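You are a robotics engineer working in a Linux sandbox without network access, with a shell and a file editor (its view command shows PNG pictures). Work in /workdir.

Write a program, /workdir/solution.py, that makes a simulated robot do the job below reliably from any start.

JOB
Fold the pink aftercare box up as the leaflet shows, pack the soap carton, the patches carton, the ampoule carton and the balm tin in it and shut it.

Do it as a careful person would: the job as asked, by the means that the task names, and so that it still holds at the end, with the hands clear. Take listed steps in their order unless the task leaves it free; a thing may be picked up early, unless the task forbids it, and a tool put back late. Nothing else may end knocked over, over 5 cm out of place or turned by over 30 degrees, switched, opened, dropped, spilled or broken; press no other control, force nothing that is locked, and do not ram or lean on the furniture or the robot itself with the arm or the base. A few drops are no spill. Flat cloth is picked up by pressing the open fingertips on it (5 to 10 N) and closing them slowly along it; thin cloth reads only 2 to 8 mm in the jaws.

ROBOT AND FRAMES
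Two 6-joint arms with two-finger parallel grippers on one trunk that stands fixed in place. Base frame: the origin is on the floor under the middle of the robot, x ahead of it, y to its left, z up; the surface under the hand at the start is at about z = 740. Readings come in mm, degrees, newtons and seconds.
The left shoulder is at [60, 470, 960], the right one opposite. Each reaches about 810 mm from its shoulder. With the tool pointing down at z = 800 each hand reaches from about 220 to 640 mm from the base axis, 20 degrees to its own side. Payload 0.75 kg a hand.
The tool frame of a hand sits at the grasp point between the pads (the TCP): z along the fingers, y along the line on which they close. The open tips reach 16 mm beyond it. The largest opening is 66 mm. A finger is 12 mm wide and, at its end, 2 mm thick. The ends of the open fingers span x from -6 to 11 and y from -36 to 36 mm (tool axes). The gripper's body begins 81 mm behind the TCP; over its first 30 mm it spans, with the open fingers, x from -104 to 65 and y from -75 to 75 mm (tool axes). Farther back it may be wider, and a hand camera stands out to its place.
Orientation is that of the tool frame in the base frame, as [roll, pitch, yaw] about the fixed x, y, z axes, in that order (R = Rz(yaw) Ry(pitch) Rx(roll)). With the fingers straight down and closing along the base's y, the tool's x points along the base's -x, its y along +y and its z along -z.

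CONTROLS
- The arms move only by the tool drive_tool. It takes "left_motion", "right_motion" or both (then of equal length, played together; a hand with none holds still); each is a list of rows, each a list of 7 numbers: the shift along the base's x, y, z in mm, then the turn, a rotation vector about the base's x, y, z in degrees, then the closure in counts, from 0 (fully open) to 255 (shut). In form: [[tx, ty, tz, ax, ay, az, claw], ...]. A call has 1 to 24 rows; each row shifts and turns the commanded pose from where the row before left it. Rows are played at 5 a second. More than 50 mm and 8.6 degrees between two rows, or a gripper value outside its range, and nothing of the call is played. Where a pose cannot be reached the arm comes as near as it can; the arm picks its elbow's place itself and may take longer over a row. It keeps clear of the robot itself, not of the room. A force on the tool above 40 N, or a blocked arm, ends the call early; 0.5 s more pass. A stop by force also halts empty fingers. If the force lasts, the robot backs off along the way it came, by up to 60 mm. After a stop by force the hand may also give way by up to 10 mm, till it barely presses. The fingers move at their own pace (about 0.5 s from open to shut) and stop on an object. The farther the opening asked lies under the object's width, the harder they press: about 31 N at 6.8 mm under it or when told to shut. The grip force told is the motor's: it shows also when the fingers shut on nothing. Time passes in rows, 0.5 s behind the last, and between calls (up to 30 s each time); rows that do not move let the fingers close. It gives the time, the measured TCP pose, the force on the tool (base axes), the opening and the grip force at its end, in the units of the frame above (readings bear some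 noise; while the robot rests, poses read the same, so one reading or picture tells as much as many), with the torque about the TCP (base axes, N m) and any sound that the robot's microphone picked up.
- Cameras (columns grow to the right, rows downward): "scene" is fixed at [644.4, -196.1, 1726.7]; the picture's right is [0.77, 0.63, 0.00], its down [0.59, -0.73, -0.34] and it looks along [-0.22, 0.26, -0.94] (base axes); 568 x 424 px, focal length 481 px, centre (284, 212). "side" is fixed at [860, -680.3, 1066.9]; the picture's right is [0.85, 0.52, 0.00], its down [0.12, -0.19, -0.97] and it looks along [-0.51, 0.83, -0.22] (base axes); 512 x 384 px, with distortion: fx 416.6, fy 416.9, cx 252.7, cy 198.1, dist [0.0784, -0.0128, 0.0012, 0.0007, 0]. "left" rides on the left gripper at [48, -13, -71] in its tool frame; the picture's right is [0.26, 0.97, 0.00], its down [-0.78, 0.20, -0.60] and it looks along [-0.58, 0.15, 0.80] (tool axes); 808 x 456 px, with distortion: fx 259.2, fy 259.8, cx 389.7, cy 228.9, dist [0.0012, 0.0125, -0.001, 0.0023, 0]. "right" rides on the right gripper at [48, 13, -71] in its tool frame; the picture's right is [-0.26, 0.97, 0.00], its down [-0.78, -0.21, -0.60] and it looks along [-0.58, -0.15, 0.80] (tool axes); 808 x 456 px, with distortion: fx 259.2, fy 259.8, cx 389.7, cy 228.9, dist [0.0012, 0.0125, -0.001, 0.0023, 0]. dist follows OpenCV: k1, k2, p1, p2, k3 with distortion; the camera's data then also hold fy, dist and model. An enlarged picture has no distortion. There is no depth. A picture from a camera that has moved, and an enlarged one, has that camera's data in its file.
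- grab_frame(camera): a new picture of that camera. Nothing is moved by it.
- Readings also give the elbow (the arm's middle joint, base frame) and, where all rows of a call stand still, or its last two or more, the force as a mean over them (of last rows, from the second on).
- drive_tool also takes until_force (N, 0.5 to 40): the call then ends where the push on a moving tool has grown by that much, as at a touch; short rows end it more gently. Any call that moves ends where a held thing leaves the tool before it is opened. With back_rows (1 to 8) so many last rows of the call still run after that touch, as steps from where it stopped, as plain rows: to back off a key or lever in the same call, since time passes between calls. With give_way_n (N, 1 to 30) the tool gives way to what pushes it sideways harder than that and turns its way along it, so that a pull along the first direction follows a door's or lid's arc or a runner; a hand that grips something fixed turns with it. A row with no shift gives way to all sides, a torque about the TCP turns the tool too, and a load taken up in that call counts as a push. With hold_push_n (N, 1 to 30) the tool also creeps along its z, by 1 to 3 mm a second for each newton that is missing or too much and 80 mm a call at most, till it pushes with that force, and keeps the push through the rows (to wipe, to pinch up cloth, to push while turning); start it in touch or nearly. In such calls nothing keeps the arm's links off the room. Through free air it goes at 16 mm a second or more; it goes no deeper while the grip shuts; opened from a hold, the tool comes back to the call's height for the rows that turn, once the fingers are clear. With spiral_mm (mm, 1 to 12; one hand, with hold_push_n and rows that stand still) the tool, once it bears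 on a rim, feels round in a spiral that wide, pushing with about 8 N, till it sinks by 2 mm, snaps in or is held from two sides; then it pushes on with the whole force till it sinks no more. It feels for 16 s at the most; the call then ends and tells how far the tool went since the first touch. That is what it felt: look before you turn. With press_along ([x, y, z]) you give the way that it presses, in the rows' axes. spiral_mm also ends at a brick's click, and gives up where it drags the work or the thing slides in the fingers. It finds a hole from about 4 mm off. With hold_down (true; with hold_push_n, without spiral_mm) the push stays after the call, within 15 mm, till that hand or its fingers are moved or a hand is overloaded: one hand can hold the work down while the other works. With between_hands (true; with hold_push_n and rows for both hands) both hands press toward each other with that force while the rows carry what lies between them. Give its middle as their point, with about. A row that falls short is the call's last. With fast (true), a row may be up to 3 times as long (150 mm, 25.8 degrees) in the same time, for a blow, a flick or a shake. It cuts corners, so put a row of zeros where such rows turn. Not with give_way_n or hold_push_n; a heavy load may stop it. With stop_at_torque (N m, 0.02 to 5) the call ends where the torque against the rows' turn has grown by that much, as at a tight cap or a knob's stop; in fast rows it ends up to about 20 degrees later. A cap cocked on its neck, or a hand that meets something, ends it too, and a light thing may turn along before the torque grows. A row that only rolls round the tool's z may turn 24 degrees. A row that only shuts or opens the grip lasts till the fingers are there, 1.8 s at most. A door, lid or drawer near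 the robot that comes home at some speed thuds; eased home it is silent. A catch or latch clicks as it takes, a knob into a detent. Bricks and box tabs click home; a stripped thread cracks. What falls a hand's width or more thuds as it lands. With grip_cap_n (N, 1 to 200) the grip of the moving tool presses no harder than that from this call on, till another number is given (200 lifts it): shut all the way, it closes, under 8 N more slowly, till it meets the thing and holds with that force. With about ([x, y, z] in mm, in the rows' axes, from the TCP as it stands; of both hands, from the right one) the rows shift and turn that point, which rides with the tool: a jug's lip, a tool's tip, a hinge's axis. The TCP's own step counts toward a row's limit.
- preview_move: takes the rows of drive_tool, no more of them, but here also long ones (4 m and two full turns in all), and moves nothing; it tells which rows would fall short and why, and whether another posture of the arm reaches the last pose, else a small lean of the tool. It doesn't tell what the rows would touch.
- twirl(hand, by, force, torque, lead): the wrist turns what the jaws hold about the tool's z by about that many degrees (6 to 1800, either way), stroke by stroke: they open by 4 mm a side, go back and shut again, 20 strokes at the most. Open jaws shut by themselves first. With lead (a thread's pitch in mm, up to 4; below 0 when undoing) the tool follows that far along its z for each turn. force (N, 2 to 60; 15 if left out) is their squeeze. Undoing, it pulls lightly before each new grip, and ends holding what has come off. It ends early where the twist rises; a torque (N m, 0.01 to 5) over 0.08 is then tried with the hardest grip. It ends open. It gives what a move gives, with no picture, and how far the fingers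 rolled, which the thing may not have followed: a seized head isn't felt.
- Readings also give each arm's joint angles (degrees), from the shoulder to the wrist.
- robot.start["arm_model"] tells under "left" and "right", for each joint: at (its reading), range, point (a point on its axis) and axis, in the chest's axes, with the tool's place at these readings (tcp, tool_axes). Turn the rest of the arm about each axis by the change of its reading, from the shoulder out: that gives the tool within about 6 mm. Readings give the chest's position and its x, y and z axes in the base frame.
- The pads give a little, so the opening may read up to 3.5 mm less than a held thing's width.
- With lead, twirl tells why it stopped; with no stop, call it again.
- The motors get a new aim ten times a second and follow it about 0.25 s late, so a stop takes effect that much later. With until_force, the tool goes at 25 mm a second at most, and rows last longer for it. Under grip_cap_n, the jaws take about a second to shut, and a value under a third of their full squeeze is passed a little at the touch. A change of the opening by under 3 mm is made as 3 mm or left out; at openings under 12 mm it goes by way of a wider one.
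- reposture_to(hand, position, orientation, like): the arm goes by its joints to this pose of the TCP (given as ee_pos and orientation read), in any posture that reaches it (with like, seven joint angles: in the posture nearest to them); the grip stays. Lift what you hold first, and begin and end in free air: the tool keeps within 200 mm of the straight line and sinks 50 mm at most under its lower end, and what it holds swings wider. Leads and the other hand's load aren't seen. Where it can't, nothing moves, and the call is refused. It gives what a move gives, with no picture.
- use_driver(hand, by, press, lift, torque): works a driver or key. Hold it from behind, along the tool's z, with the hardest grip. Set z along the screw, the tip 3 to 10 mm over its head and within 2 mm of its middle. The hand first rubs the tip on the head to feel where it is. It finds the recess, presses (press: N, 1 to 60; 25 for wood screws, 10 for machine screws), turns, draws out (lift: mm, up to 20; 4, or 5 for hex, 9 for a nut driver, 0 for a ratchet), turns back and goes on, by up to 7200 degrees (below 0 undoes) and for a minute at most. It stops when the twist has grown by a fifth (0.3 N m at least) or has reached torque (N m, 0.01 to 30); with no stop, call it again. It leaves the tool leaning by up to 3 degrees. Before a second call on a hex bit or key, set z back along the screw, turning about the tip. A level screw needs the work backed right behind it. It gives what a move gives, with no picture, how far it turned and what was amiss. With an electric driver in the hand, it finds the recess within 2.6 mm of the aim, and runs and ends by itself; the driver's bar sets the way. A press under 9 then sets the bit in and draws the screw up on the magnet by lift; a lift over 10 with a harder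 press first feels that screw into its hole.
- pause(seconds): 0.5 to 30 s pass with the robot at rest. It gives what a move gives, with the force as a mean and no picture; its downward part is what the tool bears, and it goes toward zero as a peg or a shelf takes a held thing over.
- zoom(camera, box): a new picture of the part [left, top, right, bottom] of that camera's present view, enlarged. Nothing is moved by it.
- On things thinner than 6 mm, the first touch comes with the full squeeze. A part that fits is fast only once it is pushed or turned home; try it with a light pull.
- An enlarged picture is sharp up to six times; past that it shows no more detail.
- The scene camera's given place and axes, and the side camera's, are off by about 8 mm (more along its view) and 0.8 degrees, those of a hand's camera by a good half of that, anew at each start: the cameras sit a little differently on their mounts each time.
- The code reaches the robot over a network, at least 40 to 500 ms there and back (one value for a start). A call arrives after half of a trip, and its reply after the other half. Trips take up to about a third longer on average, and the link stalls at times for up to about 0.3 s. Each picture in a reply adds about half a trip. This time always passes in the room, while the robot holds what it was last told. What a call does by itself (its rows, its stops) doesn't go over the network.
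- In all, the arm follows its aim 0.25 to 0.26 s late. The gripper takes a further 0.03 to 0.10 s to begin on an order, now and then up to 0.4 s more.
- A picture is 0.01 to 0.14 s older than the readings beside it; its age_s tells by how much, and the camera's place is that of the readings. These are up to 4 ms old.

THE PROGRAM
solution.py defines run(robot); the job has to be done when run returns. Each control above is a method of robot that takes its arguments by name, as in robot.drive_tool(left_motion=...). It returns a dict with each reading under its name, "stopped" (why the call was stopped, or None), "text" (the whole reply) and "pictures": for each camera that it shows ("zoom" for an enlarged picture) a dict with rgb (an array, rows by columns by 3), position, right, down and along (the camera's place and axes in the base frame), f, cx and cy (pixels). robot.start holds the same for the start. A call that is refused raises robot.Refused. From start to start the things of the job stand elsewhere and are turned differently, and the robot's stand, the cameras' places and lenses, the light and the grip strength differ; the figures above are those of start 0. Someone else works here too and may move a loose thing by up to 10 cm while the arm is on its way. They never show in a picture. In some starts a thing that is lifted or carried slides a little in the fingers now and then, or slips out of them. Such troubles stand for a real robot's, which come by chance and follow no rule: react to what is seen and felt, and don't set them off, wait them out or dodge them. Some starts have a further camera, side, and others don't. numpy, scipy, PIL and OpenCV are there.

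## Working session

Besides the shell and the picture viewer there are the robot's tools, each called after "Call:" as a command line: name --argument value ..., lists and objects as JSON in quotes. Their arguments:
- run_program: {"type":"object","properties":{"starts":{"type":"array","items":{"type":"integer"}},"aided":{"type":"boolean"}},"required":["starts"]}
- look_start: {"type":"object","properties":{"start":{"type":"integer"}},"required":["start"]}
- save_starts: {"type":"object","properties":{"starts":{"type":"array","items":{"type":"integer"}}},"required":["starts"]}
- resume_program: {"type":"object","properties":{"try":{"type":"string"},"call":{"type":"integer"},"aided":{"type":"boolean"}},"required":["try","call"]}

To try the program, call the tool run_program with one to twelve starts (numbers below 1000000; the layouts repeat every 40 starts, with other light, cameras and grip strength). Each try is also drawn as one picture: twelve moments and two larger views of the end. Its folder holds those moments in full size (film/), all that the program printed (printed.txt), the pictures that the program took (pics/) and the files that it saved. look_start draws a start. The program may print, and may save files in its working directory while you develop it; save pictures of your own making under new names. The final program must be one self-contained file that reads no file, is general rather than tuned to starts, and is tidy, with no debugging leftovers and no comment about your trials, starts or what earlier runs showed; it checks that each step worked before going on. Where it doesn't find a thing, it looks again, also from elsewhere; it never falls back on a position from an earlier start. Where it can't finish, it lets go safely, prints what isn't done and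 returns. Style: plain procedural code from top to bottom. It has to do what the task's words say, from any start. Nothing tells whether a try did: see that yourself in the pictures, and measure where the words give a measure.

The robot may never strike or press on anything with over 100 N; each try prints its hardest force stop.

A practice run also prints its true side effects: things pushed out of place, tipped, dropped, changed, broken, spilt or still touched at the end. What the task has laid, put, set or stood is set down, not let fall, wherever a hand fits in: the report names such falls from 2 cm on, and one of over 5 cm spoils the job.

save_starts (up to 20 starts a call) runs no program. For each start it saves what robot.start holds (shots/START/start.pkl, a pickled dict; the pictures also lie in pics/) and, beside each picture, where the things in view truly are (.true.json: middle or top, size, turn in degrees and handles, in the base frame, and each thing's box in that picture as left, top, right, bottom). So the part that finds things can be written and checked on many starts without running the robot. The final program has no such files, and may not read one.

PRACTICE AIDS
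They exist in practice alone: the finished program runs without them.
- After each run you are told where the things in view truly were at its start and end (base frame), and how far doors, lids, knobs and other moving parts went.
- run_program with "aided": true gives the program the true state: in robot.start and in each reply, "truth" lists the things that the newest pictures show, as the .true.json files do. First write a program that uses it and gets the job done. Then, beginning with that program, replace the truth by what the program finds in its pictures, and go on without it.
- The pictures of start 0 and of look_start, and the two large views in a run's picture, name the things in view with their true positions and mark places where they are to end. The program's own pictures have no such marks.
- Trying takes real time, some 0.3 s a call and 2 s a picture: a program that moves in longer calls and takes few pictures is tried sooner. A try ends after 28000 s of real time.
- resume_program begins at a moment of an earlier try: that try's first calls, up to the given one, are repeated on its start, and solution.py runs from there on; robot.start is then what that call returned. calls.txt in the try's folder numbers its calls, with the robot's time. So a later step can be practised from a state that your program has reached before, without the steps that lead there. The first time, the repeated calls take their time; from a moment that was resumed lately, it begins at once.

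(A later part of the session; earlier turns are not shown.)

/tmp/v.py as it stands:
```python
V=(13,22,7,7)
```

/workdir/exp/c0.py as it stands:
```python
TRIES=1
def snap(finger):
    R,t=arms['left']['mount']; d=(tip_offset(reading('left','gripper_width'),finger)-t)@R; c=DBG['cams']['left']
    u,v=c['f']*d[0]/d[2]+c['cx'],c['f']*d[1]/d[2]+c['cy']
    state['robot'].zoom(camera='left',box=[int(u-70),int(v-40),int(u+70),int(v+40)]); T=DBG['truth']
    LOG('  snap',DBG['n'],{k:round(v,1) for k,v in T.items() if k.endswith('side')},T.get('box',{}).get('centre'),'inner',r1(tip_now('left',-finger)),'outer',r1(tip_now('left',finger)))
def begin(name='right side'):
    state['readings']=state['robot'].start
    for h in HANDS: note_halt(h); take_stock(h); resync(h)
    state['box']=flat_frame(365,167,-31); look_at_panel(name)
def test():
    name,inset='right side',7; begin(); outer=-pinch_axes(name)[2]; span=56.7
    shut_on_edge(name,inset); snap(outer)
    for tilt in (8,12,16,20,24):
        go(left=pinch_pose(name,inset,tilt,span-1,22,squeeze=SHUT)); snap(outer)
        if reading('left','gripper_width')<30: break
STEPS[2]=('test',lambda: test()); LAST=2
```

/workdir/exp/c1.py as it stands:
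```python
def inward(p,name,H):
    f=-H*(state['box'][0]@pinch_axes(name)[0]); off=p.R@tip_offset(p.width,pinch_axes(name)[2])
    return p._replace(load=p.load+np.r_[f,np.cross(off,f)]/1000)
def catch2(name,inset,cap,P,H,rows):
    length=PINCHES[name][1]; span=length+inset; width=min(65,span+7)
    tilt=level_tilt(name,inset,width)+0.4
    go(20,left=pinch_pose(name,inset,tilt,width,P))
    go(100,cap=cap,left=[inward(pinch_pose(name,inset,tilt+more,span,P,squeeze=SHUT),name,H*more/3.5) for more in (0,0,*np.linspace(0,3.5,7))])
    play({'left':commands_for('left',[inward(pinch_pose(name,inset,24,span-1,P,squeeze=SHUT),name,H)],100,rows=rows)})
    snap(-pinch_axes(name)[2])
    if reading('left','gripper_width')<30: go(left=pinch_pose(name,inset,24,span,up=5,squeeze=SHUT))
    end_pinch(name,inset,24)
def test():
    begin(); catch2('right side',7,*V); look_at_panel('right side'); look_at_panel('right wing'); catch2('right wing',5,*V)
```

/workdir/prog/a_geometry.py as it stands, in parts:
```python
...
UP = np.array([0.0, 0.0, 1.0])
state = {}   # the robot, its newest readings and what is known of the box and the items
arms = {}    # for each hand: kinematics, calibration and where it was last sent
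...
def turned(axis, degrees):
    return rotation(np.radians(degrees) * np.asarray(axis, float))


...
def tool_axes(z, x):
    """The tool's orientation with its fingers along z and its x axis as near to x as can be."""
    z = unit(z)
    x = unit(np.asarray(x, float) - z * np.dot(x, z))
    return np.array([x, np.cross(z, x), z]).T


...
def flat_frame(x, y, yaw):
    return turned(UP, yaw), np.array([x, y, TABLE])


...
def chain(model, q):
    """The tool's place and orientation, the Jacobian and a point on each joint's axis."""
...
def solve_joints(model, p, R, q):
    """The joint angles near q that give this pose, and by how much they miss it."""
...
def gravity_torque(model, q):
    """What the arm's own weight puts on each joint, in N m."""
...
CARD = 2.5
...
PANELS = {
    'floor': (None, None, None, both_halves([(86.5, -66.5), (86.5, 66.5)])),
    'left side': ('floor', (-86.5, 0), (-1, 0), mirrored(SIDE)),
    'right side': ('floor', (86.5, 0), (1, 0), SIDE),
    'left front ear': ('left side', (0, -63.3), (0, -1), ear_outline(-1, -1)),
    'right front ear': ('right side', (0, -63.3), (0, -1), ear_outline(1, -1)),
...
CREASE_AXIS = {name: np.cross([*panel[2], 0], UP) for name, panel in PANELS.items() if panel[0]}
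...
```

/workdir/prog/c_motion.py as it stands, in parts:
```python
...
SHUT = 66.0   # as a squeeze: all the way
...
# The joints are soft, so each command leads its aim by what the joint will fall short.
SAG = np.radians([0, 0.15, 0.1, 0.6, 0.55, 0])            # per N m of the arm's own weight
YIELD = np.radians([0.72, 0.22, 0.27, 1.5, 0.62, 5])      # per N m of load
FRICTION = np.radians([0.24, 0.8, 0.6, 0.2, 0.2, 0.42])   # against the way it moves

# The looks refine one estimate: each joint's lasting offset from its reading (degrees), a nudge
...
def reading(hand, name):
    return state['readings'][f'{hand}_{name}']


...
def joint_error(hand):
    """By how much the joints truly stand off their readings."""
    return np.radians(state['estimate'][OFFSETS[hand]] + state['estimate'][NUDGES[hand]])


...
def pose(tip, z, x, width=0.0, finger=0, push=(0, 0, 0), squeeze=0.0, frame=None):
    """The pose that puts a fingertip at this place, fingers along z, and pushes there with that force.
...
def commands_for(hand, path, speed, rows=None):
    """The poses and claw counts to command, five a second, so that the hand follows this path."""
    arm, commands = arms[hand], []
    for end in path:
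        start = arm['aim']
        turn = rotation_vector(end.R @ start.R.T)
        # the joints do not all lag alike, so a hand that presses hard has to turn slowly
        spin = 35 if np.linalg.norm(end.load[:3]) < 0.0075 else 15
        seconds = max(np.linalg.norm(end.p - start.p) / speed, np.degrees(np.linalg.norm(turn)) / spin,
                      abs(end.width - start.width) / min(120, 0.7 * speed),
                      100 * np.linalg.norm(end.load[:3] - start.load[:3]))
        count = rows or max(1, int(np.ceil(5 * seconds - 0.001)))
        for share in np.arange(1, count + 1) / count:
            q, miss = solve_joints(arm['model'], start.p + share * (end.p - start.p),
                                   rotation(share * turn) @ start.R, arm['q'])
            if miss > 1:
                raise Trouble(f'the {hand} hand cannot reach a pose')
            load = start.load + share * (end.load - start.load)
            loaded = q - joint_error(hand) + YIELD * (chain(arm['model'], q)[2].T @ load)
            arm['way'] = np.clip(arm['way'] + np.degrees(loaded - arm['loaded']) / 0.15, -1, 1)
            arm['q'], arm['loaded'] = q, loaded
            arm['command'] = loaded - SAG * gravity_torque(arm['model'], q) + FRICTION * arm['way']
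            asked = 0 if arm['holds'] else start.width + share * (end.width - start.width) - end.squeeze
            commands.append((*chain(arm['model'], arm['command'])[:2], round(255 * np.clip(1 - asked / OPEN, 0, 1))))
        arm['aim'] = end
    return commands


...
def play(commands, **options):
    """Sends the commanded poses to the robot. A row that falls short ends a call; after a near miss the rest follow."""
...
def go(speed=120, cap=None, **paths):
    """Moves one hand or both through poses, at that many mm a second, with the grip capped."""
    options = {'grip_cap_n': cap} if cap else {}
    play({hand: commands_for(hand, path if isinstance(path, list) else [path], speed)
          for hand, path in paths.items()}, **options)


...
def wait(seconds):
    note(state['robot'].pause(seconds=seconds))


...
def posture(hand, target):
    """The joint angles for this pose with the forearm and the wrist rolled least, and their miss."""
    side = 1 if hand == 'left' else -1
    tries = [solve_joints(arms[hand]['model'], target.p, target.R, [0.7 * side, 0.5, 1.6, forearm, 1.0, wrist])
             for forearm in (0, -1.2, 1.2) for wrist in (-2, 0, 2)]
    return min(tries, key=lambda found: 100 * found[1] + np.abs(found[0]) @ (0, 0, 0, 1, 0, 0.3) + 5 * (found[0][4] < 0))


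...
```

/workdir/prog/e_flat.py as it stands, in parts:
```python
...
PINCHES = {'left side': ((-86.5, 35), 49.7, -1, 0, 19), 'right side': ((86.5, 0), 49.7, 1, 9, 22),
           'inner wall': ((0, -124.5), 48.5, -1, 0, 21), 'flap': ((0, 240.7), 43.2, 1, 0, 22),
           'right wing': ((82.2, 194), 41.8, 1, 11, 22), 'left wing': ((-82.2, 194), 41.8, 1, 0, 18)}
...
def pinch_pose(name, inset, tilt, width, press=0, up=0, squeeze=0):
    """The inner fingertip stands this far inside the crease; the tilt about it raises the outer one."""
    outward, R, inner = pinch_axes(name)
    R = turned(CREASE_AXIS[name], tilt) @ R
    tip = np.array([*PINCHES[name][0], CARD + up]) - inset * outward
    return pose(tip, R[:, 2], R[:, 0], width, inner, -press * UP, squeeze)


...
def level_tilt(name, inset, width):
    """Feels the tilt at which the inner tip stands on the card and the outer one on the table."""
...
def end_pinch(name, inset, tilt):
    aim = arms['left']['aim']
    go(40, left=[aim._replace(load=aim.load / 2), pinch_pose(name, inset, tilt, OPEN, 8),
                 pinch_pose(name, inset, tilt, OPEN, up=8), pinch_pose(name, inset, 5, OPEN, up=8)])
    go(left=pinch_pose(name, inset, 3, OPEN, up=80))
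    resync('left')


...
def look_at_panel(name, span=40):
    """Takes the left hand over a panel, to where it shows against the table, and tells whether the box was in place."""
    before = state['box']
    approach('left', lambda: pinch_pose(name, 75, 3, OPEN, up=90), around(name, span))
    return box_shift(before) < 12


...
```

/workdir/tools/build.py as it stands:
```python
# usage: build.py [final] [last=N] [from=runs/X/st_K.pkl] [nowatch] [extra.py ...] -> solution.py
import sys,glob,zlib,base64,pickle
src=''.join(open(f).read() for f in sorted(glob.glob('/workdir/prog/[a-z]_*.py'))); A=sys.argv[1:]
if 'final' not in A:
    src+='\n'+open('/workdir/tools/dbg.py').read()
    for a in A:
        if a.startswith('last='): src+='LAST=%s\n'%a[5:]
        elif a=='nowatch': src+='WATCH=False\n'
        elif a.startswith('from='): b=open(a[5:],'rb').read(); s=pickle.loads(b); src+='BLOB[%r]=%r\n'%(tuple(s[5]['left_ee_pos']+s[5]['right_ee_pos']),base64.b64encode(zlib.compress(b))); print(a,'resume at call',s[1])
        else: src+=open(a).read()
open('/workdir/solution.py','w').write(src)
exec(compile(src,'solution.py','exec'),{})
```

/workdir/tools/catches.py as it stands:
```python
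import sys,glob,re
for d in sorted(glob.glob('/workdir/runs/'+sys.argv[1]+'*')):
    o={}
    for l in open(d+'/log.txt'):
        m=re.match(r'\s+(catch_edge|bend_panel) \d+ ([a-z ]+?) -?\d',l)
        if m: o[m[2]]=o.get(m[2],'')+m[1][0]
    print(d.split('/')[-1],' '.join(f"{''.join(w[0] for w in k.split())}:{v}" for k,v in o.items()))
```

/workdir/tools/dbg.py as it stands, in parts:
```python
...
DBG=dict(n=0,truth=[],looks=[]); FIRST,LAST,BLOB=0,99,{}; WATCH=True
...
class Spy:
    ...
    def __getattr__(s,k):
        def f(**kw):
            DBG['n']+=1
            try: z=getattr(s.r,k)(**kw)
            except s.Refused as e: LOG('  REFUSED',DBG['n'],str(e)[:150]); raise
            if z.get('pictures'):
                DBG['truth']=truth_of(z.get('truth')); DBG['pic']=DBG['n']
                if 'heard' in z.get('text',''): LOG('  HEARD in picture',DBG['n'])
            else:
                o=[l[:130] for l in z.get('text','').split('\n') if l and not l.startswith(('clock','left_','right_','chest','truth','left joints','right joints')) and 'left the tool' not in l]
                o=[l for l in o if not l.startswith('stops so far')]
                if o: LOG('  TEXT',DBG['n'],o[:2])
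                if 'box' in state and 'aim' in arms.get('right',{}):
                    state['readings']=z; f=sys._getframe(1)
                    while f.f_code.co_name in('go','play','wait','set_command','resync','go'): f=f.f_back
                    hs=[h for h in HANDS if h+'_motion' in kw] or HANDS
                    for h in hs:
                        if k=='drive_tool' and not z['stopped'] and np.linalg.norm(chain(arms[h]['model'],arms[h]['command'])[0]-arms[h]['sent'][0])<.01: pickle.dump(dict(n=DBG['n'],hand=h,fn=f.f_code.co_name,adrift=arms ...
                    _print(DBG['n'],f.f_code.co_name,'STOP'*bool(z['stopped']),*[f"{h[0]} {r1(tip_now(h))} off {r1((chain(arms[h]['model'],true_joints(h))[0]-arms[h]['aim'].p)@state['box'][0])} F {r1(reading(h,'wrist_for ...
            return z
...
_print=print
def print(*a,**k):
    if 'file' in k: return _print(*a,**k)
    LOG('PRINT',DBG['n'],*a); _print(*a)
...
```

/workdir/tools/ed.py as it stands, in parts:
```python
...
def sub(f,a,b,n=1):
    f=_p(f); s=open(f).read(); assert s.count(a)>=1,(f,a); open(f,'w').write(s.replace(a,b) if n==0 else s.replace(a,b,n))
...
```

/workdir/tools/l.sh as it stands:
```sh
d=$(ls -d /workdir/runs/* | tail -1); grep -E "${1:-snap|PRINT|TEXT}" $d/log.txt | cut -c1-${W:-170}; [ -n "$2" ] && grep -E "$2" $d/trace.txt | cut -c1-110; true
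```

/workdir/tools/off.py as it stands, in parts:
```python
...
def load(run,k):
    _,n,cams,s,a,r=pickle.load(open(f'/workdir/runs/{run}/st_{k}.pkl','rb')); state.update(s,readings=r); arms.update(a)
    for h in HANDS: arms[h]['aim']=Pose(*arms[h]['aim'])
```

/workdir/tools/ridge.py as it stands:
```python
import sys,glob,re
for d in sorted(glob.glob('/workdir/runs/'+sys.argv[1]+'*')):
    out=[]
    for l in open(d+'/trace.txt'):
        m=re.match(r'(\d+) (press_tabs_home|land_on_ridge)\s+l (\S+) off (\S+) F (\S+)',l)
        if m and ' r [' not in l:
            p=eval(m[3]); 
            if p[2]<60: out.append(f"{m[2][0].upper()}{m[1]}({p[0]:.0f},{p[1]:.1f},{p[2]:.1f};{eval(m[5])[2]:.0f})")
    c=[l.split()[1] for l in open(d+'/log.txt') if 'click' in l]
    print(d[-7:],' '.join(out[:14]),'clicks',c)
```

Call:
resume_program --try "081_start35" --call 147 --aided true

```text
start 35: the program ran to its end; ended at 365 s after 31 calls; force stops 0; side effects: none; picture: runs/084_start35/film.png
truly, at the start (base frame, mm): pink aftercare box middle [353.0, 86.0, 741.0], turned -52.0 degrees; soap carton middle [457.0, -83.0, 758.0], turned -50.0 degrees; pink aftercare box inside top [355.0, 87.0, 743.0], turned -52.0 degrees; patches carton middle [605.0, -88.0, 757.0], turned -50.0 degrees; ampoule carton middle [541.0, -12.0, 757.0], turned -50.0 degrees; balm tin middle [521.0, -159.0, 757.0], turned -50.0 degrees; pink aftercare box right front ear middle [350.0, -60.0, 741.0], turned to -0.0 degrees (shut 90.0, open 0.0); aftercare board middle [531.0, -86.0, 744.0], turned -50.0 degrees; pink aftercare box right side middle [423.0, -2.0, 741.0], turned to -0.0 degrees (shut 90.0, open 0.0); pink aftercare box front wall middle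 [281.0, 28.0, 741.0], turned to -0.0 degrees (shut 90.0, open 0.0); pink aftercare box left side middle [284.0, 174.0, 741.0], turned to -0.0 degrees (shut 90.0, open 0.0); pink aftercare box back wall middle [426.0, 143.0, 741.0], turned to -0.0 degrees (shut 90.0, open 0.0); pink aftercare box wall top middle [258.0, 11.0, 741.0], turned to -0.0 degrees (shut 90.0, open 0.0); pink aftercare box left front ear middle [211.0, 116.0, 741.0], turned to -0.0 degrees (shut 90.0, open 0.0); pink aftercare box left back ear middle [356.0, 230.0, 741.0], turned to 0.0 degrees (shut 90.0, open 0.0); pink aftercare box inner wall middle [236.0, -7.0, 741.0], turned to -0.0 degrees (shut 90.0, open 0.0)
truly, at the end (base frame, mm): pink aftercare box middle [372.0, 170.0, 742.0], turned -32.0 degrees; soap carton middle [457.0, -83.0, 758.0], turned -50.0 degrees; pink aftercare box inside top [372.0, 171.0, 743.0], turned -32.0 degrees; patches carton middle [605.0, -88.0, 757.0], turned -50.0 degrees; ampoule carton middle [541.0, -12.0, 757.0], turned -50.0 degrees; balm tin middle [521.0, -159.0, 757.0], turned -50.0 degrees; pink aftercare box right lid wing middle [554.0, 271.0, 743.0], turned to 3.9 degrees (shut 90.0, open 0.0); pink aftercare box right back ear middle [515.0, 189.0, 745.0], turned to 0.0 degrees (shut 90.0, open 0.0); pink aftercare box lid middle [466.0, 322.0, 741.0], turned to 0.0 degrees (shut 90.0, open 0.0); pink aftercare box lid flap middle [510.0, 392.0, 742.0], turned to 0.1 degrees (shut 90.0, open 0.0); pink aftercare box back wall middle [420.0, 248.0, 742.0], turned to -0.0 degrees (shut 90.0, open 0.0); pink aftercare box right side middle [467.0, 111.0, 745.0], turned to 6.7 degrees (shut 90.0, open 0.0); pink aftercare box left lid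 wing middle [382.0, 378.0, 742.0], turned to 0.1 degrees (shut 90.0, open 0.0); pink aftercare box left back ear middle [343.0, 295.0, 767.0], turned to 0.1 degrees (shut 90.0, open 0.0); box leaflet middle [710.0, 481.0, 873.0], turned -42.0 degrees; pink aftercare box left side middle [295.0, 217.0, 767.0], turned to 81.6 degrees (shut 90.0, open 0.0)
truly, parts that move: pink aftercare box right front ear turns from 90 (shut) to 0 (open) degrees: -0 at the start, -0 to -0 on the way, 0 at the end; pink aftercare box right side turns from 90 (shut) to 0 (open) degrees: -0 at the start, -0 to 6.7 on the way, 6.7 at the end; pink aftercare box front wall turns from 90 (shut) to 0 (open) degrees: -0 at the start, -0 to 0.1 on the way, 0 at the end; pink aftercare box left side turns from 90 (shut) to 0 (open) degrees: -0 at the start, -0 to 82 on the way, 81.6 at the end; pink aftercare box back wall turns from 90 (shut) to 0 (open) degrees: -0 at the start, -0.1 to -0 on the way, -0 at the end; pink aftercare box wall top turns from 90 (shut) to 0 (open) degrees: -0 at the start, -0 to 0.2 on the way, 0.2 at the end; pink aftercare box left front ear turns from 90 (shut) to 0 (open) degrees: -0 at the start, -0 to 0.1 on the way, 0.1 at the end; pink aftercare box left back ear turns from 90 (shut) to 0 (open) degrees: 0 at the start, 0 to 0.1 on the way, 0.1 at the end
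```

```bash
cd /workdir && tools/l.sh "snap|PRINT|TEXT" catch2
```

```text
  snap 144 {'right side': 6.7, 'left side': 81.7} [364.0, 171.0, 742.0] inner [85.4,0.4,2.9] outer [85.4,0.4,2.9]
  snap 160 {'right side': 6.7, 'left side': 81.6} [367.0, 170.0, 742.0] inner [80.1,192.9,3.9] outer [80.1,192.9,3.9]
141 catch2  l [110,0.8,1.7] off [-1.3,0.9,0.5] F [7,-2,15] w 65.6/64 g 0.1
142 catch2  l [105.5,1,3.4] off [-2.1,1.2,0.4] F [13,-1,18] w 58.1/57 g 11.7
143 catch2  l [85.4,0.4,2.9] off [-18.6,0.3,-10.6] F [-2,0,18] w 0.0/56 g 9.4
145 catch2  l [106.5,-1.8,20.7] off [1,-1.7,1.6] F [-0,-0,-3] w 0.0/57 g 9.5
157 catch2  l [103.7,193.1,2.3] off [-0.3,-0.7,1.3] F [5,2,16] w 53.7/54 g 0.0
158 catch2  l [97.6,192.4,3.8] off [-2.9,-1.4,1.1] F [13,1,16] w 46.2/47 g 10.9
159 catch2  l [80.1,192.9,3.9] off [-17.2,-1.1,-7.6] F [-5,-3,21] w 0.0/46 g 2.2
161 catch2  l [100.1,194.9,18.4] off [1.5,0.9,1.3] F [0,1,-4] w 0.0/47 g 1.2
```

```bash
cd /workdir && cat > /tmp/t2.py <<'E'
import glob,pickle,numpy as np
exec(open('/workdir/prog/a_geometry.py').read()); exec(open('/workdir/prog/c_motion.py').read())
rows=[]
for d in glob.glob('/workdir/runs/081*'):
    A=pickle.load(open(d+'/st_1.pkl','rb'))[4]; f=open(d+'/servo.pkl','rb')
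    while 1:
        try: r=pickle.load(f)
        except EOFError: break
        if r['adrift'] or r['holds'] or np.abs(r['load']).max()>0 or r['fn'] not in('travel','rise','end_pinch'): continue
        g=gravity_torque(A[r['hand']]['model'],r['read']); rows.append((np.degrees(r['read']-r['command']),g,r['way'],[int(d[-2:])]*6))
E,G,W,S=map(np.array,zip(*rows)); print(len(E))
for j in range(6):
    m=(np.abs(W[:,j])>.99)
    for it in range(3):
        X=np.c_[G[m,j],-W[m,j],-W[m,j]*np.abs(G[m,j]),np.ones(m.sum())]; c=np.linalg.lstsq(X,E[m,j],rcond=None)[0]; res=E[m,j]-X@c; k=np.where(m)[0]; m[k[np.abs(res)>2.5*res.std()]]=False
    print(j,'sag %.3f f0 %.3f f1 %.4f c %.3f'%tuple(c),'rms %.3f'%res.std(),'g range',np.percentile(G[m,j],[5,50,95]).round(2))
for s in np.unique(S):
    o=[]
    for j in (1,2,4):
        m=(np.abs(W[:,j])>.99)&(S[:,0]==s); X=np.c_[G[m,j],-W[m,j]]; o.append(np.linalg.lstsq(X,E[m,j],rcond=None)[0].round(2))
    print(s,*o)
E
python /tmp/t2.py
```

```text
43
0 sag 0.000 f0 0.146 f1 0.0000 c 0.146 rms 0.186 g range [0. 0. 0.]
1 sag 6.017 f0 1.068 f1 -0.0907 c -29.551 rms 0.120 g range [4.94 5.02 5.08]
2 sag -0.390 f0 -2.229 f1 0.6005 c 2.278 rms 0.300 g range [4.21 4.23 4.28]
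3 sag -0.900 f0 0.254 f1 -3.1753 c 0.095 rms 0.133 g range [-0.    0.03  0.06]
4 sag -2.031 f0 -0.109 f1 0.7457 c -0.090 rms 0.260 g range [0.03 0.05 0.09]
5 sag -39.053 f0 0.118 f1 34.4163 c -0.067 rms 0.281 g range [-0.  0.  0.]
33 [0.09 0.51] [0.16 0.25] [-43.47  -1.66]
34 [0.11 0.6 ] [ -5.13 -21.84] [-0.86 -0.11]
35 [0.12 0.4 ] [ 4.35 18.15] [-1.92 -0.17]
36 [0.14 0.79] [-20.51 -86.63] [-8.6  -0.42]
37 [  5.11 -24.38] [ 6.71 28.48] [-5.04  0.  ]
38 [0.19 0.47] [-14.53 -61.64] [13.1   0.98]
39 [0.04 0.64] [0.41 1.22] [-2.17 -0.06]
40 [0.15 0.03] [ 0.17 -0.04] [-0.01  0.28]
42 [0.11 0.55] [-12.82 -54.67] [-5.78  0.04]
43 [0.15 0.6 ] [-18.03 -76.38] [-1.72  0.21]
```

```bash
cd /workdir && sed -i "s#glob.glob('/workdir/runs/081\*')#glob.glob('/workdir/runs/074*')+glob.glob('/workdir/runs/069*')#" /tmp/t2.py && python /tmp/t2.py
```

```text
3282
0 sag 0.000 f0 0.245 f1 0.0000 c 0.015 rms 0.167 g range [0. 0. 0.]
1 sag 0.125 f0 0.177 f1 0.0719 c 0.079 rms 0.223 g range [ 5.01  7.69 10.31]
2 sag 0.136 f0 0.586 f1 -0.0145 c 0.076 rms 0.376 g range [2.94 4.01 4.48]
3 sag 0.285 f0 0.093 f1 0.8435 c -0.022 rms 0.198 g range [-0.24  0.02  0.11]
4 sag 0.333 f0 0.184 f1 0.0008 c -0.096 rms 0.324 g range [-0.12  0.07  0.38]
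5 sag -2.968 f0 0.315 f1 4.3126 c 0.020 rms 0.279 g range [-0.01 -0.    0.02]
10 [0.12 0.75] [0.19 0.55] [-0.47  0.22]
14 [0.14 0.75] [0.16 0.49] [0.28 0.23]
15 [0.13 0.78] [0.17 0.59] [-0.3   0.23]
16 [0.14 0.73] [0.14 0.56] [0.17 0.21]
18 [0.15 0.65] [0.01 0.29] [ 0.79 -0.23]
19 [0.14 0.77] [0.09 0.48] [0.17 0.15]
20 [0.13 0.76] [0.16 0.47] [0.14 0.19]
21 [0.13 0.74] [0.2  0.58] [-0.61  0.23]
23 [0.13 0.75] [0.16 0.53] [0.2  0.19]
24 [0.11 0.78] [0.07 0.47] [ 4.29 -0.13]
25 [0.13 0.7 ] [0.14 0.52] [0.  0.2]
26 [0.13 0.72] [0.13 0.52] [0.85 0.17]
27 [0.2  0.85] [-0.04  0.22] [-1.51 -0.17]
28 [0.13 0.74] [0.17 0.61] [-0.12  0.23]
29 [0.13 0.71] [0.14 0.53] [-0.01  0.2 ]
30 [0.13 0.74] [0.17 0.55] [-0.4  0.2]
31 [0.13 0.74] [0.15 0.54] [0.14 0.22]
32 [0.13 0.72] [0.15 0.5 ] [0.31 0.21]
```

```bash
cd /workdir && cat > /tmp/e.py <<'E'
exec(open('/workdir/tools/ed.py').read())
sub('c_motion',"""FRICTION = np.radians([0.24, 0.8, 0.6, 0.2, 0.2, 0.42])   # against the way it moves
""","""FRICTION = np.radians([0.24, 0.24, 0.24, 0.2, 0.2, 0.42])   # against the way it moves
GEAR_FRICTION = np.radians([0, 0.072, 0.09, 0, 0, 0])       # likewise, per N m that the motor gives
""")
sub('c_motion',"0.55, 0])            #","0.55, 0])              #")
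sub('c_motion',"0.62, 5])      #","0.62, 5])        #")
sub('c_motion',"""            load = start.load + share * (end.load - start.load)
            loaded = q - joint_error(hand) + YIELD * (chain(arm['model'], q)[2].T @ load)
""","""            torque = chain(arm['model'], q)[2].T @ (start.load + share * (end.load - start.load))
            loaded, weight = q - joint_error(hand) + YIELD * torque, gravity_torque(arm['model'], q)
""")
sub('c_motion',"loaded - SAG * gravity_torque(arm['model'], q) + FRICTION * arm['way']","loaded - SAG * weight + (FRICTION + GEAR_FRICTION * np.abs(torque - weight)) * arm['way']")
E
cat tools/ed.py; python /tmp/e.py; python - <<'E'
s=open('/workdir/tools/dbg.py').read()
a=s.index("                    for h in hs:\n"); b=s.index("                    _print(DBG['n'],f.f_code")
open('/workdir/tools/dbg.py','w').write(s[:a]+s[b:])
E
echo "V=(13,27,0,7)" > /tmp/v.py; python tools/build.py nowatch from=runs/081_start35/st_2.pkl exp/c0.py exp/c1.py /tmp/v.py
```

```text
import os
def _p(f): return '/workdir/'+f if os.path.exists('/workdir/'+f) else '/workdir/prog/'+f
def sub(f,a,b,n=1):
    f=_p(f); s=open(f).read(); assert s.count(a)>=1,(f,a); open(f,'w').write(s.replace(a,b) if n==0 else s.replace(a,b,n))
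def between(f,a,b,new):
    f=_p(f); s=open(f).read(); i=s.index(a); j=s.index(b,i) if b else len(s); open(f,'w').write(s[:i]+new+s[j:])
from=runs/081_start35/st_2.pkl resume at call 132Traceback (most recent call last):
  File "/tmp/e.py", line 2, in <module>
    sub('c_motion',"""FRICTION = np.radians([0.24, 0.8, 0.6, 0.2, 0.2, 0.42])   # against the way it moves
    ~~~^^^^^^^^^^^^^^^^^^^^^^^^^^^^^^^^^^^^^^^^^^^^^^^^^^^^^^^^^^^^^^^^^^^^^^^^^^^^^^^^^^^^^^^^^^^^^^^^^^^
    ""","""FRICTION = np.radians([0.24, 0.24, 0.24, 0.2, 0.2, 0.42])   # against the way it moves
    ^^^^^^^^^^^^^^^^^^^^^^^^^^^^^^^^^^^^^^^^^^^^^^^^^^^^^^^^^^^^^^^^^^^^^^^^^^^^^^^^^^^^^^^^^^^^^
    GEAR_FRICTION = np.radians([0, 0.072, 0.09, 0, 0, 0])       # likewise, per N m that the motor gives
    ^^^^^^^^^^^^^^^^^^^^^^^^^^^^^^^^^^^^^^^^^^^^^^^^^^^^^^^^^^^^^^^^^^^^^^^^^^^^^^^^^^^^^^^^^^^^^^^^^^^^
    """)
    ^^^^
  File "<string>", line 4, in sub
FileNotFoundError: [Errno 2] No such file or directory: '/workdir/prog/c_motion'
```

```bash
cd /workdir && sed -i "s#else '/workdir/prog/'+f#else '/workdir/prog/'+f+'.py'*(not f.endswith('.py'))#" tools/ed.py && python /tmp/e.py && python tools/build.py nowatch from=runs/081_start35/st_2.pkl exp/c0.py exp/c1.py /tmp/v.py
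```

```text
from=runs/081_start35/st_2.pkl resume at call 132
```

Call:
resume_program --try "081_start35" --call 147 --aided true

```text
start 35: the program ran to its end; ended at 365 s after 31 calls; force stops 0; side effects: none; picture: runs/085_start35/film.png
truly, at the start (base frame, mm): pink aftercare box middle [353.0, 86.0, 741.0], turned -52.0 degrees; soap carton middle [457.0, -83.0, 758.0], turned -50.0 degrees; pink aftercare box inside top [355.0, 87.0, 743.0], turned -52.0 degrees; patches carton middle [605.0, -88.0, 757.0], turned -50.0 degrees; ampoule carton middle [541.0, -12.0, 757.0], turned -50.0 degrees; balm tin middle [521.0, -159.0, 757.0], turned -50.0 degrees; pink aftercare box right front ear middle [350.0, -60.0, 741.0], turned to -0.0 degrees (shut 90.0, open 0.0); aftercare board middle [531.0, -86.0, 744.0], turned -50.0 degrees; pink aftercare box right side middle [423.0, -2.0, 741.0], turned to -0.0 degrees (shut 90.0, open 0.0); pink aftercare box front wall middle [281.0, 28.0, 741.0], turned to -0.0 degrees (shut 90.0, open 0.0); pink aftercare box left side middle [284.0, 174.0, 741.0], turned to -0.0 degrees (shut 90.0, open 0.0); pink aftercare box back wall middle [426.0, 143.0, 741.0], turned to -0.0 degrees (shut 90.0, open 0.0); pink aftercare box wall top middle [258.0, 11.0, 741.0], turned to -0.0 degrees (shut 90.0, open 0.0); pink aftercare box left front ear middle [211.0, 116.0, 741.0], turned to -0.0 degrees (shut 90.0, open 0.0); pink aftercare box left back ear middle [356.0, 230.0, 741.0], turned to 0.0 degrees (shut 90.0, open 0.0); pink aftercare box inner wall middle [236.0, -7.0, 741.0], turned to -0.0 degrees (shut 90.0, open 0.0)
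truly, at the end (base frame, mm): pink aftercare box middle [385.0, 164.0, 742.0], turned -33.0 degrees; soap carton middle [457.0, -83.0, 758.0], turned -50.0 degrees; pink aftercare box inside top [386.0, 165.0, 743.0], turned -33.0 degrees; patches carton middle [605.0, -88.0, 757.0], turned -50.0 degrees; ampoule carton middle [541.0, -12.0, 757.0], turned -50.0 degrees; balm tin middle [521.0, -159.0, 757.0], turned -50.0 degrees; pink aftercare box right lid wing middle [569.0, 263.0, 743.0], turned to 3.2 degrees (shut 90.0, open 0.0); pink aftercare box right back ear middle [529.0, 181.0, 743.0], turned to 0.0 degrees (shut 90.0, open 0.0); pink aftercare box lid middle [482.0, 315.0, 741.0], turned to 0.0 degrees (shut 90.0, open 0.0); pink aftercare box lid flap middle [527.0, 384.0, 742.0], turned to 0.1 degrees (shut 90.0, open 0.0); pink aftercare box back wall middle [435.0, 242.0, 742.0], turned to -0.0 degrees (shut 90.0, open 0.0); pink aftercare box right side middle [480.0, 103.0, 743.0], turned to 3.0 degrees (shut 90.0, open 0.0); pink aftercare box left lid wing middle [399.0, 372.0, 742.0], turned to 0.1 degrees (shut 90.0, open 0.0); pink aftercare box left back ear middle [359.0, 290.0, 767.0], turned to 0.1 degrees (shut 90.0, open 0.0); box leaflet middle [710.0, 481.0, 873.0], turned -42.0 degrees; pink aftercare box left side middle [310.0, 213.0, 767.0], turned to 81.8 degrees (shut 90.0, open 0.0)
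truly, parts that move: pink aftercare box right front ear turns from 90 (shut) to 0 (open) degrees: -0 at the start, -0 to -0 on the way, 0 at the end; pink aftercare box right side turns from 90 (shut) to 0 (open) degrees: -0 at the start, -0 to 4.2 on the way, 3 at the end; pink aftercare box front wall turns from 90 (shut) to 0 (open) degrees: -0 at the start, -0 to -0 on the way, 0 at the end; pink aftercare box left side turns from 90 (shut) to 0 (open) degrees: -0 at the start, -0 to 82 on the way, 81.8 at the end; pink aftercare box back wall turns from 90 (shut) to 0 (open) degrees: -0 at the start, -0 to -0 on the way, -0 at the end; pink aftercare box wall top turns from 90 (shut) to 0 (open) degrees: -0 at the start, -0 to 0.2 on the way, 0.2 at the end; pink aftercare box left front ear turns from 90 (shut) to 0 (open) degrees: -0 at the start, -0 to 0.1 on the way, 0.1 at the end; pink aftercare box left back ear turns from 90 (shut) to 0 (open) degrees: 0 at the start, 0 to 0.1 on the way, 0.1 at the end
```

```bash
cd /workdir && tools/l.sh "snap|PRINT|TEXT" "catch2|level"
```

```text
  snap 144 {'right side': 3.0, 'left side': 81.8} [371.0, 169.0, 741.0] inner [84,0.9,3.1] outer [99.8,1.4,9.5]
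  snap 160 {'right side': 3.0, 'left side': 81.8} [378.0, 164.0, 742.0] inner [78.5,191.9,3.9] outer [99.8,192.6,12.9]
138 level_tilt  l [109.9,1.7,10] off [-1.4,1.7,-2.2] F [1,0,1] w 65.6/64 g 0.1
139 level_tilt  l [109.4,2,4.7] off [-1.9,2,0.5] F [1,2,16] w 66.0/64 g 0.3
140 level_tilt  l [110.3,1.3,4.3] off [-0.8,1.3,0.4] F [-8,2,10] w 65.3/64 g 0.0
141 catch2  l [110.5,0.9,1.5] off [-0.7,1,0.4] F [1,-1,21] w 64.6/64 g 0.1
142 catch2  l [109,1.1,3.6] off [1.1,1.2,0.7] F [9,-2,21] w 58.5/57 g 11.2
143 catch2  l [91.9,1.2,6.3] off [-12.4,1.1,-7.2] F [-7,2,23] w 17.0/56 g 0.1
145 catch2  l [105.2,-3.1,20.3] off [-0.3,-3.1,1.3] F [1,-0,-3] w 0.0/57 g 0.1
154 level_tilt  l [102.4,193.2,11.2] off [-1.6,-0.8,-0.8] F [0,0,2] w 54.4/54 g 0.1
155 level_tilt  l [102.7,193.4,5.2] off [-1.3,-0.6,1.3] F [3,0,17] w 54.7/54 g 0.9
156 level_tilt  l [103.1,193.2,4.3] off [-0.8,-0.7,-0.1] F [-8,-0,12] w 54.1/54 g 0.1
157 catch2  l [103.2,192.7,2.3] off [-0.7,-1.1,1.3] F [4,2,23] w 53.4/54 g 0.0
158 catch2  l [101.1,192.5,4] off [0.5,-1.3,1.3] F [10,1,21] w 46.9/47 g 12.4
159 catch2  l [89.2,192.2,8.4] off [-8.5,-1.7,-3.2] F [-1,-0,24] w 23.1/46 g 0.1
161 catch2  l [99.5,196.5,19.5] off [0.8,2.4,2.4] F [2,1,-4] w 0.7/47 g 0.1
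```

```bash
cd /workdir && sed -i 's/name,H\*more\/3.5)/name,H)/' exp/c1.py && echo "V=(16,27,6,7)" > /tmp/v.py; python tools/build.py nowatch from=runs/081_start35/st_2.pkl exp/c0.py exp/c1.py /tmp/v.py
```

```text
from=runs/081_start35/st_2.pkl resume at call 132
```

Call:
resume_program --try "081_start35" --call 147 --aided true

```text
start 35: the program ran to its end; ended at 366 s after 31 calls; force stops 0; side effects: none; picture: runs/086_start35/film.png
truly, at the start (base frame, mm): pink aftercare box middle [353.0, 86.0, 741.0], turned -52.0 degrees; soap carton middle [457.0, -83.0, 758.0], turned -50.0 degrees; pink aftercare box inside top [355.0, 87.0, 743.0], turned -52.0 degrees; patches carton middle [605.0, -88.0, 757.0], turned -50.0 degrees; ampoule carton middle [541.0, -12.0, 757.0], turned -50.0 degrees; balm tin middle [521.0, -159.0, 757.0], turned -50.0 degrees; pink aftercare box right front ear middle [350.0, -60.0, 741.0], turned to -0.0 degrees (shut 90.0, open 0.0); aftercare board middle [531.0, -86.0, 744.0], turned -50.0 degrees; pink aftercare box right side middle [423.0, -2.0, 741.0], turned to -0.0 degrees (shut 90.0, open 0.0); pink aftercare box front wall middle [281.0, 28.0, 741.0], turned to -0.0 degrees (shut 90.0, open 0.0); pink aftercare box left side middle [284.0, 174.0, 741.0], turned to -0.0 degrees (shut 90.0, open 0.0); pink aftercare box back wall middle [426.0, 143.0, 741.0], turned to -0.0 degrees (shut 90.0, open 0.0); pink aftercare box wall top middle [258.0, 11.0, 741.0], turned to -0.0 degrees (shut 90.0, open 0.0); pink aftercare box left front ear middle [211.0, 116.0, 741.0], turned to -0.0 degrees (shut 90.0, open 0.0); pink aftercare box left back ear middle [356.0, 230.0, 741.0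], turned to 0.0 degrees (shut 90.0, open 0.0); pink aftercare box inner wall middle [236.0, -7.0, 741.0], turned to -0.0 degrees (shut 90.0, open 0.0)
truly, at the end (base frame, mm): pink aftercare box middle [385.0, 163.0, 742.0], turned -32.0 degrees; soap carton middle [457.0, -83.0, 758.0], turned -50.0 degrees; pink aftercare box inside top [386.0, 164.0, 743.0], turned -32.0 degrees; patches carton middle [605.0, -88.0, 757.0], turned -50.0 degrees; ampoule carton middle [541.0, -12.0, 757.0], turned -50.0 degrees; balm tin middle [521.0, -159.0, 757.0], turned -50.0 degrees; pink aftercare box right lid wing middle [567.0, 264.0, 742.0], turned to 1.4 degrees (shut 90.0, open 0.0); pink aftercare box right back ear middle [528.0, 181.0, 742.0], turned to 0.0 degrees (shut 90.0, open 0.0); pink aftercare box lid middle [480.0, 315.0, 741.0], turned to 0.0 degrees (shut 90.0, open 0.0); pink aftercare box lid flap middle [524.0, 385.0, 742.0], turned to 0.1 degrees (shut 90.0, open 0.0); pink aftercare box back wall middle [434.0, 241.0, 742.0], turned to -0.0 degrees (shut 90.0, open 0.0); pink aftercare box right side middle [480.0, 103.0, 742.0], turned to 0.1 degrees (shut 90.0, open 0.0); pink aftercare box left lid wing middle [396.0, 371.0, 742.0], turned to 0.1 degrees (shut 90.0, open 0.0); pink aftercare box left back ear middle [357.0, 289.0, 767.0], turned to 0.1 degrees (shut 90.0, open 0.0); box leaflet middle [710.0, 481.0, 873.0], turned -42.0 degrees; pink aftercare box left side middle [308.0, 211.0, 767.0], turned to 81.7 degrees (shut 90.0, open 0.0)
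truly, parts that move: pink aftercare box right front ear turns from 90 (shut) to 0 (open) degrees: -0 at the start, -0 to -0 on the way, 0 at the end; pink aftercare box right side turns from 90 (shut) to 0 (open) degrees: -0 at the start, -0 to 4.3 on the way, 0.1 at the end; pink aftercare box front wall turns from 90 (shut) to 0 (open) degrees: -0 at the start, -0 to -0 on the way, 0 at the end; pink aftercare box left side turns from 90 (shut) to 0 (open) degrees: -0 at the start, -0 to 82 on the way, 81.7 at the end; pink aftercare box back wall turns from 90 (shut) to 0 (open) degrees: -0 at the start, -0 to -0 on the way, -0 at the end; pink aftercare box wall top turns from 90 (shut) to 0 (open) degrees: -0 at the start, -0 to 0.2 on the way, 0.2 at the end; pink aftercare box left front ear turns from 90 (shut) to 0 (open) degrees: -0 at the start, -0 to 0.1 on the way, 0.1 at the end; pink aftercare box left back ear turns from 90 (shut) to 0 (open) degrees: 0 at the start, 0 to 0.1 on the way, 0.1 at the end
```

```bash
cd /workdir && tools/l.sh "snap|PRINT|TEXT" "catch2"
```

```text
  snap 144 {'right side': 0.0, 'left side': 81.8} [369.0, 169.0, 741.0] inner [80.6,0.9,3.2] outer [90.7,1.3,7.1]
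  snap 160 {'right side': 0.0, 'left side': 81.7} [378.0, 163.0, 742.0] inner [78.1,192.4,4] outer [83.1,192.6,6]
141 catch2  l [109.6,1,1.6] off [-1.5,1,0.4] F [7,-1,21] w 64.6/64 g 0.1
142 catch2  l [107,1.2,3.6] off [-0.6,1.5,0.6] F [16,-2,22] w 59.5/57 g 14.0
143 catch2  l [85.6,1.1,5.1] off [-18.4,0.9,-8.4] F [-6,2,28] w 10.9/56 g 0.1
145 catch2  l [107,-2.1,20.7] off [1.5,-2.1,1.6] F [0,-0,-3] w 0.0/57 g 6.8
157 catch2  l [103.8,192.4,2.8] off [-0.2,-1.3,1.6] F [9,2,22] w 54.1/54 g 0.1
158 catch2  l [99.7,192.6,4.6] off [-0.9,-1.3,1.8] F [17,0,21] w 46.6/47 g 14.0
159 catch2  l [80.6,192.5,5] off [-16.7,-1.5,-6.5] F [-5,-3,31] w 5.4/46 g 0.0
161 catch2  l [99.4,195.3,18] off [0.7,1.2,0.9] F [1,1,-4] w 0.0/47 g 7.9
```

```bash
cd /workdir && printf "V=(13,25,0,7)\nPINCHES={k:(*v[:3],0,v[4]) for k,v in PINCHES.items()}\n" > /tmp/v.py; python tools/build.py nowatch from=runs/081_start35/st_2.pkl exp/c0.py exp/c1.py /tmp/v.py; cat tools/off.py; cat > /tmp/t3.py <<'E'
exec(open('/workdir/tools/off.py').read()); load('081_start35',2)
for name,place,inset in (('right side',(362,168,-32),7),('right side',(375,160,-32),7),('right wing',(361,96,-18),5),('right wing',(375,90,-18),5),('inner wall',(383,114,-30),1)):
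    state['box']=flat_frame(*place)
    for ln in (0,5,PINCHES[name][3]):
        P0=PINCHES[name]; PINCHES[name]=(*P0[:3],ln,P0[4]); q=posture('left',pinch_pose(name,inset,0,55))[0]; o=[]
        for t in range(0,49,4):
            p=pinch_pose(name,inset,t,55); q,m=solve_joints(arms['left']['model'],p.p,p.R,q)
            if t in(0,24,36,48): o.append(np.degrees(q[3:]).round().astype(int).tolist())
        PINCHES[name]=P0; print(name,place,ln,o)
E
python /tmp/t3.py
```

```text
from=runs/081_start35/st_2.pkl resume at call 132
# exec this, then load(run,k): program state of a step, offline
import sys,glob,pickle,numpy as np
for f_ in sorted(glob.glob('/workdir/prog/[a-z]_*.py')): exec(open(f_).read())
np.set_printoptions(precision=2,suppress=True,linewidth=200)
def load(run,k):
    _,n,cams,s,a,r=pickle.load(open(f'/workdir/runs/{run}/st_{k}.pkl','rb')); state.update(s,readings=r); arms.update(a)
    for h in HANDS: arms[h]['aim']=Pose(*arms[h]['aim'])
right side (362, 168, -32) 0 [[0, 61, -79], [-14, 23, -65], [-75, 9, -4], [-146, 21, 69]]
right side (362, 168, -32) 5 [[-6, 63, -75], [-26, 26, -53], [-73, 15, -3], [-129, 24, 54]]
right side (362, 168, -32) 9 [[-10, 65, -71], [-32, 30, -45], [-72, 21, -3], [-117, 27, 45]]
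right side (375, 160, -32) 0 [[0, 64, -79], [-12, 25, -67], [-62, 9, -17], [-144, 19, 66]]
right side (375, 160, -32) 5 [[-5, 66, -75], [-24, 28, -55], [-66, 16, -11], [-126, 23, 50]]
right side (375, 160, -32) 9 [[-9, 68, -72], [-30, 32, -48], [-67, 21, -9], [-115, 26, 41]]
right wing (361, 96, -18) 0 [[0, 57, -82], [-12, 19, -69], [-99, 7, 18], [-157, 23, 77]]
right wing (361, 96, -18) 5 [[-6, 59, -77], [-27, 23, -54], [-87, 13, 8], [-139, 25, 63]]
right wing (361, 96, -18) 11 [[-12, 61, -71], [-38, 28, -41], [-81, 21, 4], [-122, 29, 49]]
right wing (375, 90, -18) 0 [[0, 60, -82], [-11, 21, -71], [-81, 6, 0], [-155, 21, 75]]
right wing (375, 90, -18) 5 [[-6, 61, -77], [-24, 24, -56], [-78, 13, -1], [-137, 24, 60]]
right wing (375, 90, -18) 11 [[-12, 64, -72], [-35, 30, -44], [-75, 21, -2], [-120, 28, 46]]
inner wall (383, 114, -30) 0 [[0, 65, 33], [29, 49, 6], [48, 48, -13], [64, 53, -29]]
inner wall (383, 114, -30) 5 [[3, 73, 31], [29, 57, 7], [45, 56, -9], [60, 59, -24]]
inner wall (383, 114, -30) 0 [[0, 65, 33], [29, 49, 6], [48, 48, -13], [64, 53, -29]]
```

Call:
resume_program --try "081_start35" --call 147 --aided true

```text
start 35: the program ran to its end; ended at 360 s after 29 calls; force stops 0; side effects: none; picture: runs/087_start35/film.png
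truly, at the start (base frame, mm): pink aftercare box middle [353.0, 86.0, 741.0], turned -52.0 degrees; soap carton middle [457.0, -83.0, 758.0], turned -50.0 degrees; pink aftercare box inside top [355.0, 87.0, 743.0], turned -52.0 degrees; patches carton middle [605.0, -88.0, 757.0], turned -50.0 degrees; ampoule carton middle [541.0, -12.0, 757.0], turned -50.0 degrees; balm tin middle [521.0, -159.0, 757.0], turned -50.0 degrees; pink aftercare box right front ear middle [350.0, -60.0, 741.0], turned to -0.0 degrees (shut 90.0, open 0.0); aftercare board middle [531.0, -86.0, 744.0], turned -50.0 degrees; pink aftercare box right side middle [423.0, -2.0, 741.0], turned to -0.0 degrees (shut 90.0, open 0.0); pink aftercare box front wall middle [281.0, 28.0, 741.0], turned to -0.0 degrees (shut 90.0, open 0.0); pink aftercare box left side middle [284.0, 174.0, 741.0], turned to -0.0 degrees (shut 90.0, open 0.0); pink aftercare box back wall middle [426.0, 143.0, 741.0], turned to -0.0 degrees (shut 90.0, open 0.0); pink aftercare box wall top middle [258.0, 11.0, 741.0], turned to -0.0 degrees (shut 90.0, open 0.0); pink aftercare box left front ear middle [211.0, 116.0, 741.0], turned to -0.0 degrees (shut 90.0, open 0.0); pink aftercare box left back ear middle [356.0, 230.0, 741.0], turned to 0.0 degrees (shut 90.0, open 0.0); pink aftercare box inner wall middle [236.0, -7.0, 741.0], turned to -0.0 degrees (shut 90.0, open 0.0)
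truly, at the end (base frame, mm): pink aftercare box middle [355.0, 180.0, 742.0], turned -32.0 degrees; soap carton middle [457.0, -83.0, 758.0], turned -50.0 degrees; pink aftercare box inside top [356.0, 181.0, 743.0], turned -32.0 degrees; patches carton middle [605.0, -88.0, 757.0], turned -50.0 degrees; ampoule carton middle [541.0, -12.0, 757.0], turned -50.0 degrees; balm tin middle [521.0, -159.0, 757.0], turned -50.0 degrees; pink aftercare box right lid wing middle [537.0, 280.0, 744.0], turned to 8.9 degrees (shut 90.0, open 0.0); pink aftercare box right back ear middle [498.0, 197.0, 746.0], turned to 0.0 degrees (shut 90.0, open 0.0); pink aftercare box lid middle [451.0, 331.0, 741.0], turned to 0.0 degrees (shut 90.0, open 0.0); pink aftercare box lid flap middle [495.0, 401.0, 742.0], turned to 0.1 degrees (shut 90.0, open 0.0); pink aftercare box back wall middle [404.0, 258.0, 742.0], turned to -0.0 degrees (shut 90.0, open 0.0); pink aftercare box right side middle [449.0, 120.0, 746.0], turned to 9.0 degrees (shut 90.0, open 0.0); pink aftercare box left lid wing middle [367.0, 388.0, 742.0], turned to 0.1 degrees (shut 90.0, open 0.0); pink aftercare box left back ear middle [328.0, 305.0, 767.0], turned to 0.1 degrees (shut 90.0, open 0.0); box leaflet middle [710.0, 481.0, 873.0], turned -42.0 degrees; pink aftercare box left side middle [279.0, 228.0, 767.0], turned to 81.5 degrees (shut 90.0, open 0.0)
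truly, parts that move: pink aftercare box right front ear turns from 90 (shut) to 0 (open) degrees: -0 at the start, -0 to -0 on the way, 0 at the end; pink aftercare box right side turns from 90 (shut) to 0 (open) degrees: -0 at the start, -0 to 9 on the way, 9 at the end; pink aftercare box front wall turns from 90 (shut) to 0 (open) degrees: -0 at the start, -0 to 0.1 on the way, 0 at the end; pink aftercare box left side turns from 90 (shut) to 0 (open) degrees: -0 at the start, -0 to 82 on the way, 81.5 at the end; pink aftercare box back wall turns from 90 (shut) to 0 (open) degrees: -0 at the start, -0 to -0 on the way, -0 at the end; pink aftercare box wall top turns from 90 (shut) to 0 (open) degrees: -0 at the start, -0 to 0.2 on the way, 0.2 at the end; pink aftercare box left front ear turns from 90 (shut) to 0 (open) degrees: -0 at the start, -0 to 0.1 on the way, 0.1 at the end; pink aftercare box left back ear turns from 90 (shut) to 0 (open) degrees: 0 at the start, 0 to 0.1 on the way, 0.1 at the end
```

```bash
cd /workdir && tools/l.sh "snap|PRINT|TEXT" "catch2"
```

```text
  snap 144 {'right side': 9.0, 'left side': 81.6} [364.0, 174.0, 741.0] inner [82.3,1.1,2.8] outer [113.6,1.5,16.1]
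  snap 159 {'right side': 9.0, 'left side': 81.5} [357.0, 178.0, 742.0] inner [80.5,192.7,4.2] outer [117.1,192.5,20.6]
141 catch2  l [109.9,0.3,0.8] off [-1.4,0.3,-0.3] F [5,-1,20] w 64.6/64 g 0.1
142 catch2  l [108,0.8,3] off [0.1,0.7,0.1] F [8,-0,18] w 58.8/57 g 12.3
143 catch2  l [97.9,1.3,9.5] off [-6.7,1.3,-4.2] F [-1,1,20] w 34.0/56 g 0.0
156 catch2  l [103.3,192.5,1.6] off [-0.8,-1.4,0.6] F [1,0,22] w 53.0/54 g 0.1
157 catch2  l [101.7,192.4,3.2] off [1,-1.5,0.6] F [9,2,19] w 45.6/47 g 12.4
158 catch2  l [98.8,192.6,12.4] off [0.6,-1.4,0.5] F [13,2,15] w 40.1/46 g 12.5
```

```bash
cd /workdir && cat > exp/c1.py <<'E'
def pinch_axes(name):
    outward = np.array([*PANELS[name][2], 0.0])
    R = tool_axes(-UP, PINCHES[name][2] * np.cross(UP, outward))
    return outward, R, -int(np.sign(R[:, 1] @ outward))
def pinch_pose(name, inset, tilt, width, press=0, up=0, squeeze=0):
    outward, R, inner = pinch_axes(name)
    R = turned(CREASE_AXIS[name], tilt) @ R @ turned((0, 1, 0), np.interp(tilt, (24, 36), (0, PINCHES[name][3])))
    tip = np.array([*PINCHES[name][0], CARD + up]) - inset * outward
    return pose(tip, R[:, 2], R[:, 0], width, inner, -press * UP, squeeze)
def catch2(name,inset,cap,P,rows,top):
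    length=PINCHES[name][1]; span=length+inset; width=min(65,span+7)
    tilt=level_tilt(name,inset,width)+0.4
    go(20,left=pinch_pose(name,inset,tilt,width,P))
    C=commands_for('left',[pinch_pose(name,inset,tilt+more,span,P,squeeze=SHUT) for more in (0,0,*np.linspace(0,3.5,7))],100)
    C+=commands_for('left',[pinch_pose(name,inset,24,span-1,P,squeeze=SHUT)],100,rows=rows)
    C+=commands_for('left',[pinch_pose(name,inset,t,span-d,p,squeeze=SHUT) for t,d,p in ((30,2,22),(36,3,19),(48,5,15)) if t<=top],100)
    play({'left':C},grip_cap_n=cap)
    snap(-pinch_axes(name)[2]); wait(3); snap(-pinch_axes(name)[2])
    if reading('left','gripper_width')<30: go(left=pinch_pose(name,inset,top,span,up=5,squeeze=SHUT))
    end_pinch(name,inset,top)
def test():
    begin(); catch2('right side',7,*V); look_at_panel('right side'); look_at_panel('right wing'); catch2('right wing',5,*V); look_at_panel('right wing')
E
printf "V=(13,26,4,48)\n" > /tmp/v.py; python tools/build.py nowatch from=runs/081_start35/st_2.pkl exp/c0.py exp/c1.py /tmp/v.py
```

```text
from=runs/081_start35/st_2.pkl resume at call 132
```

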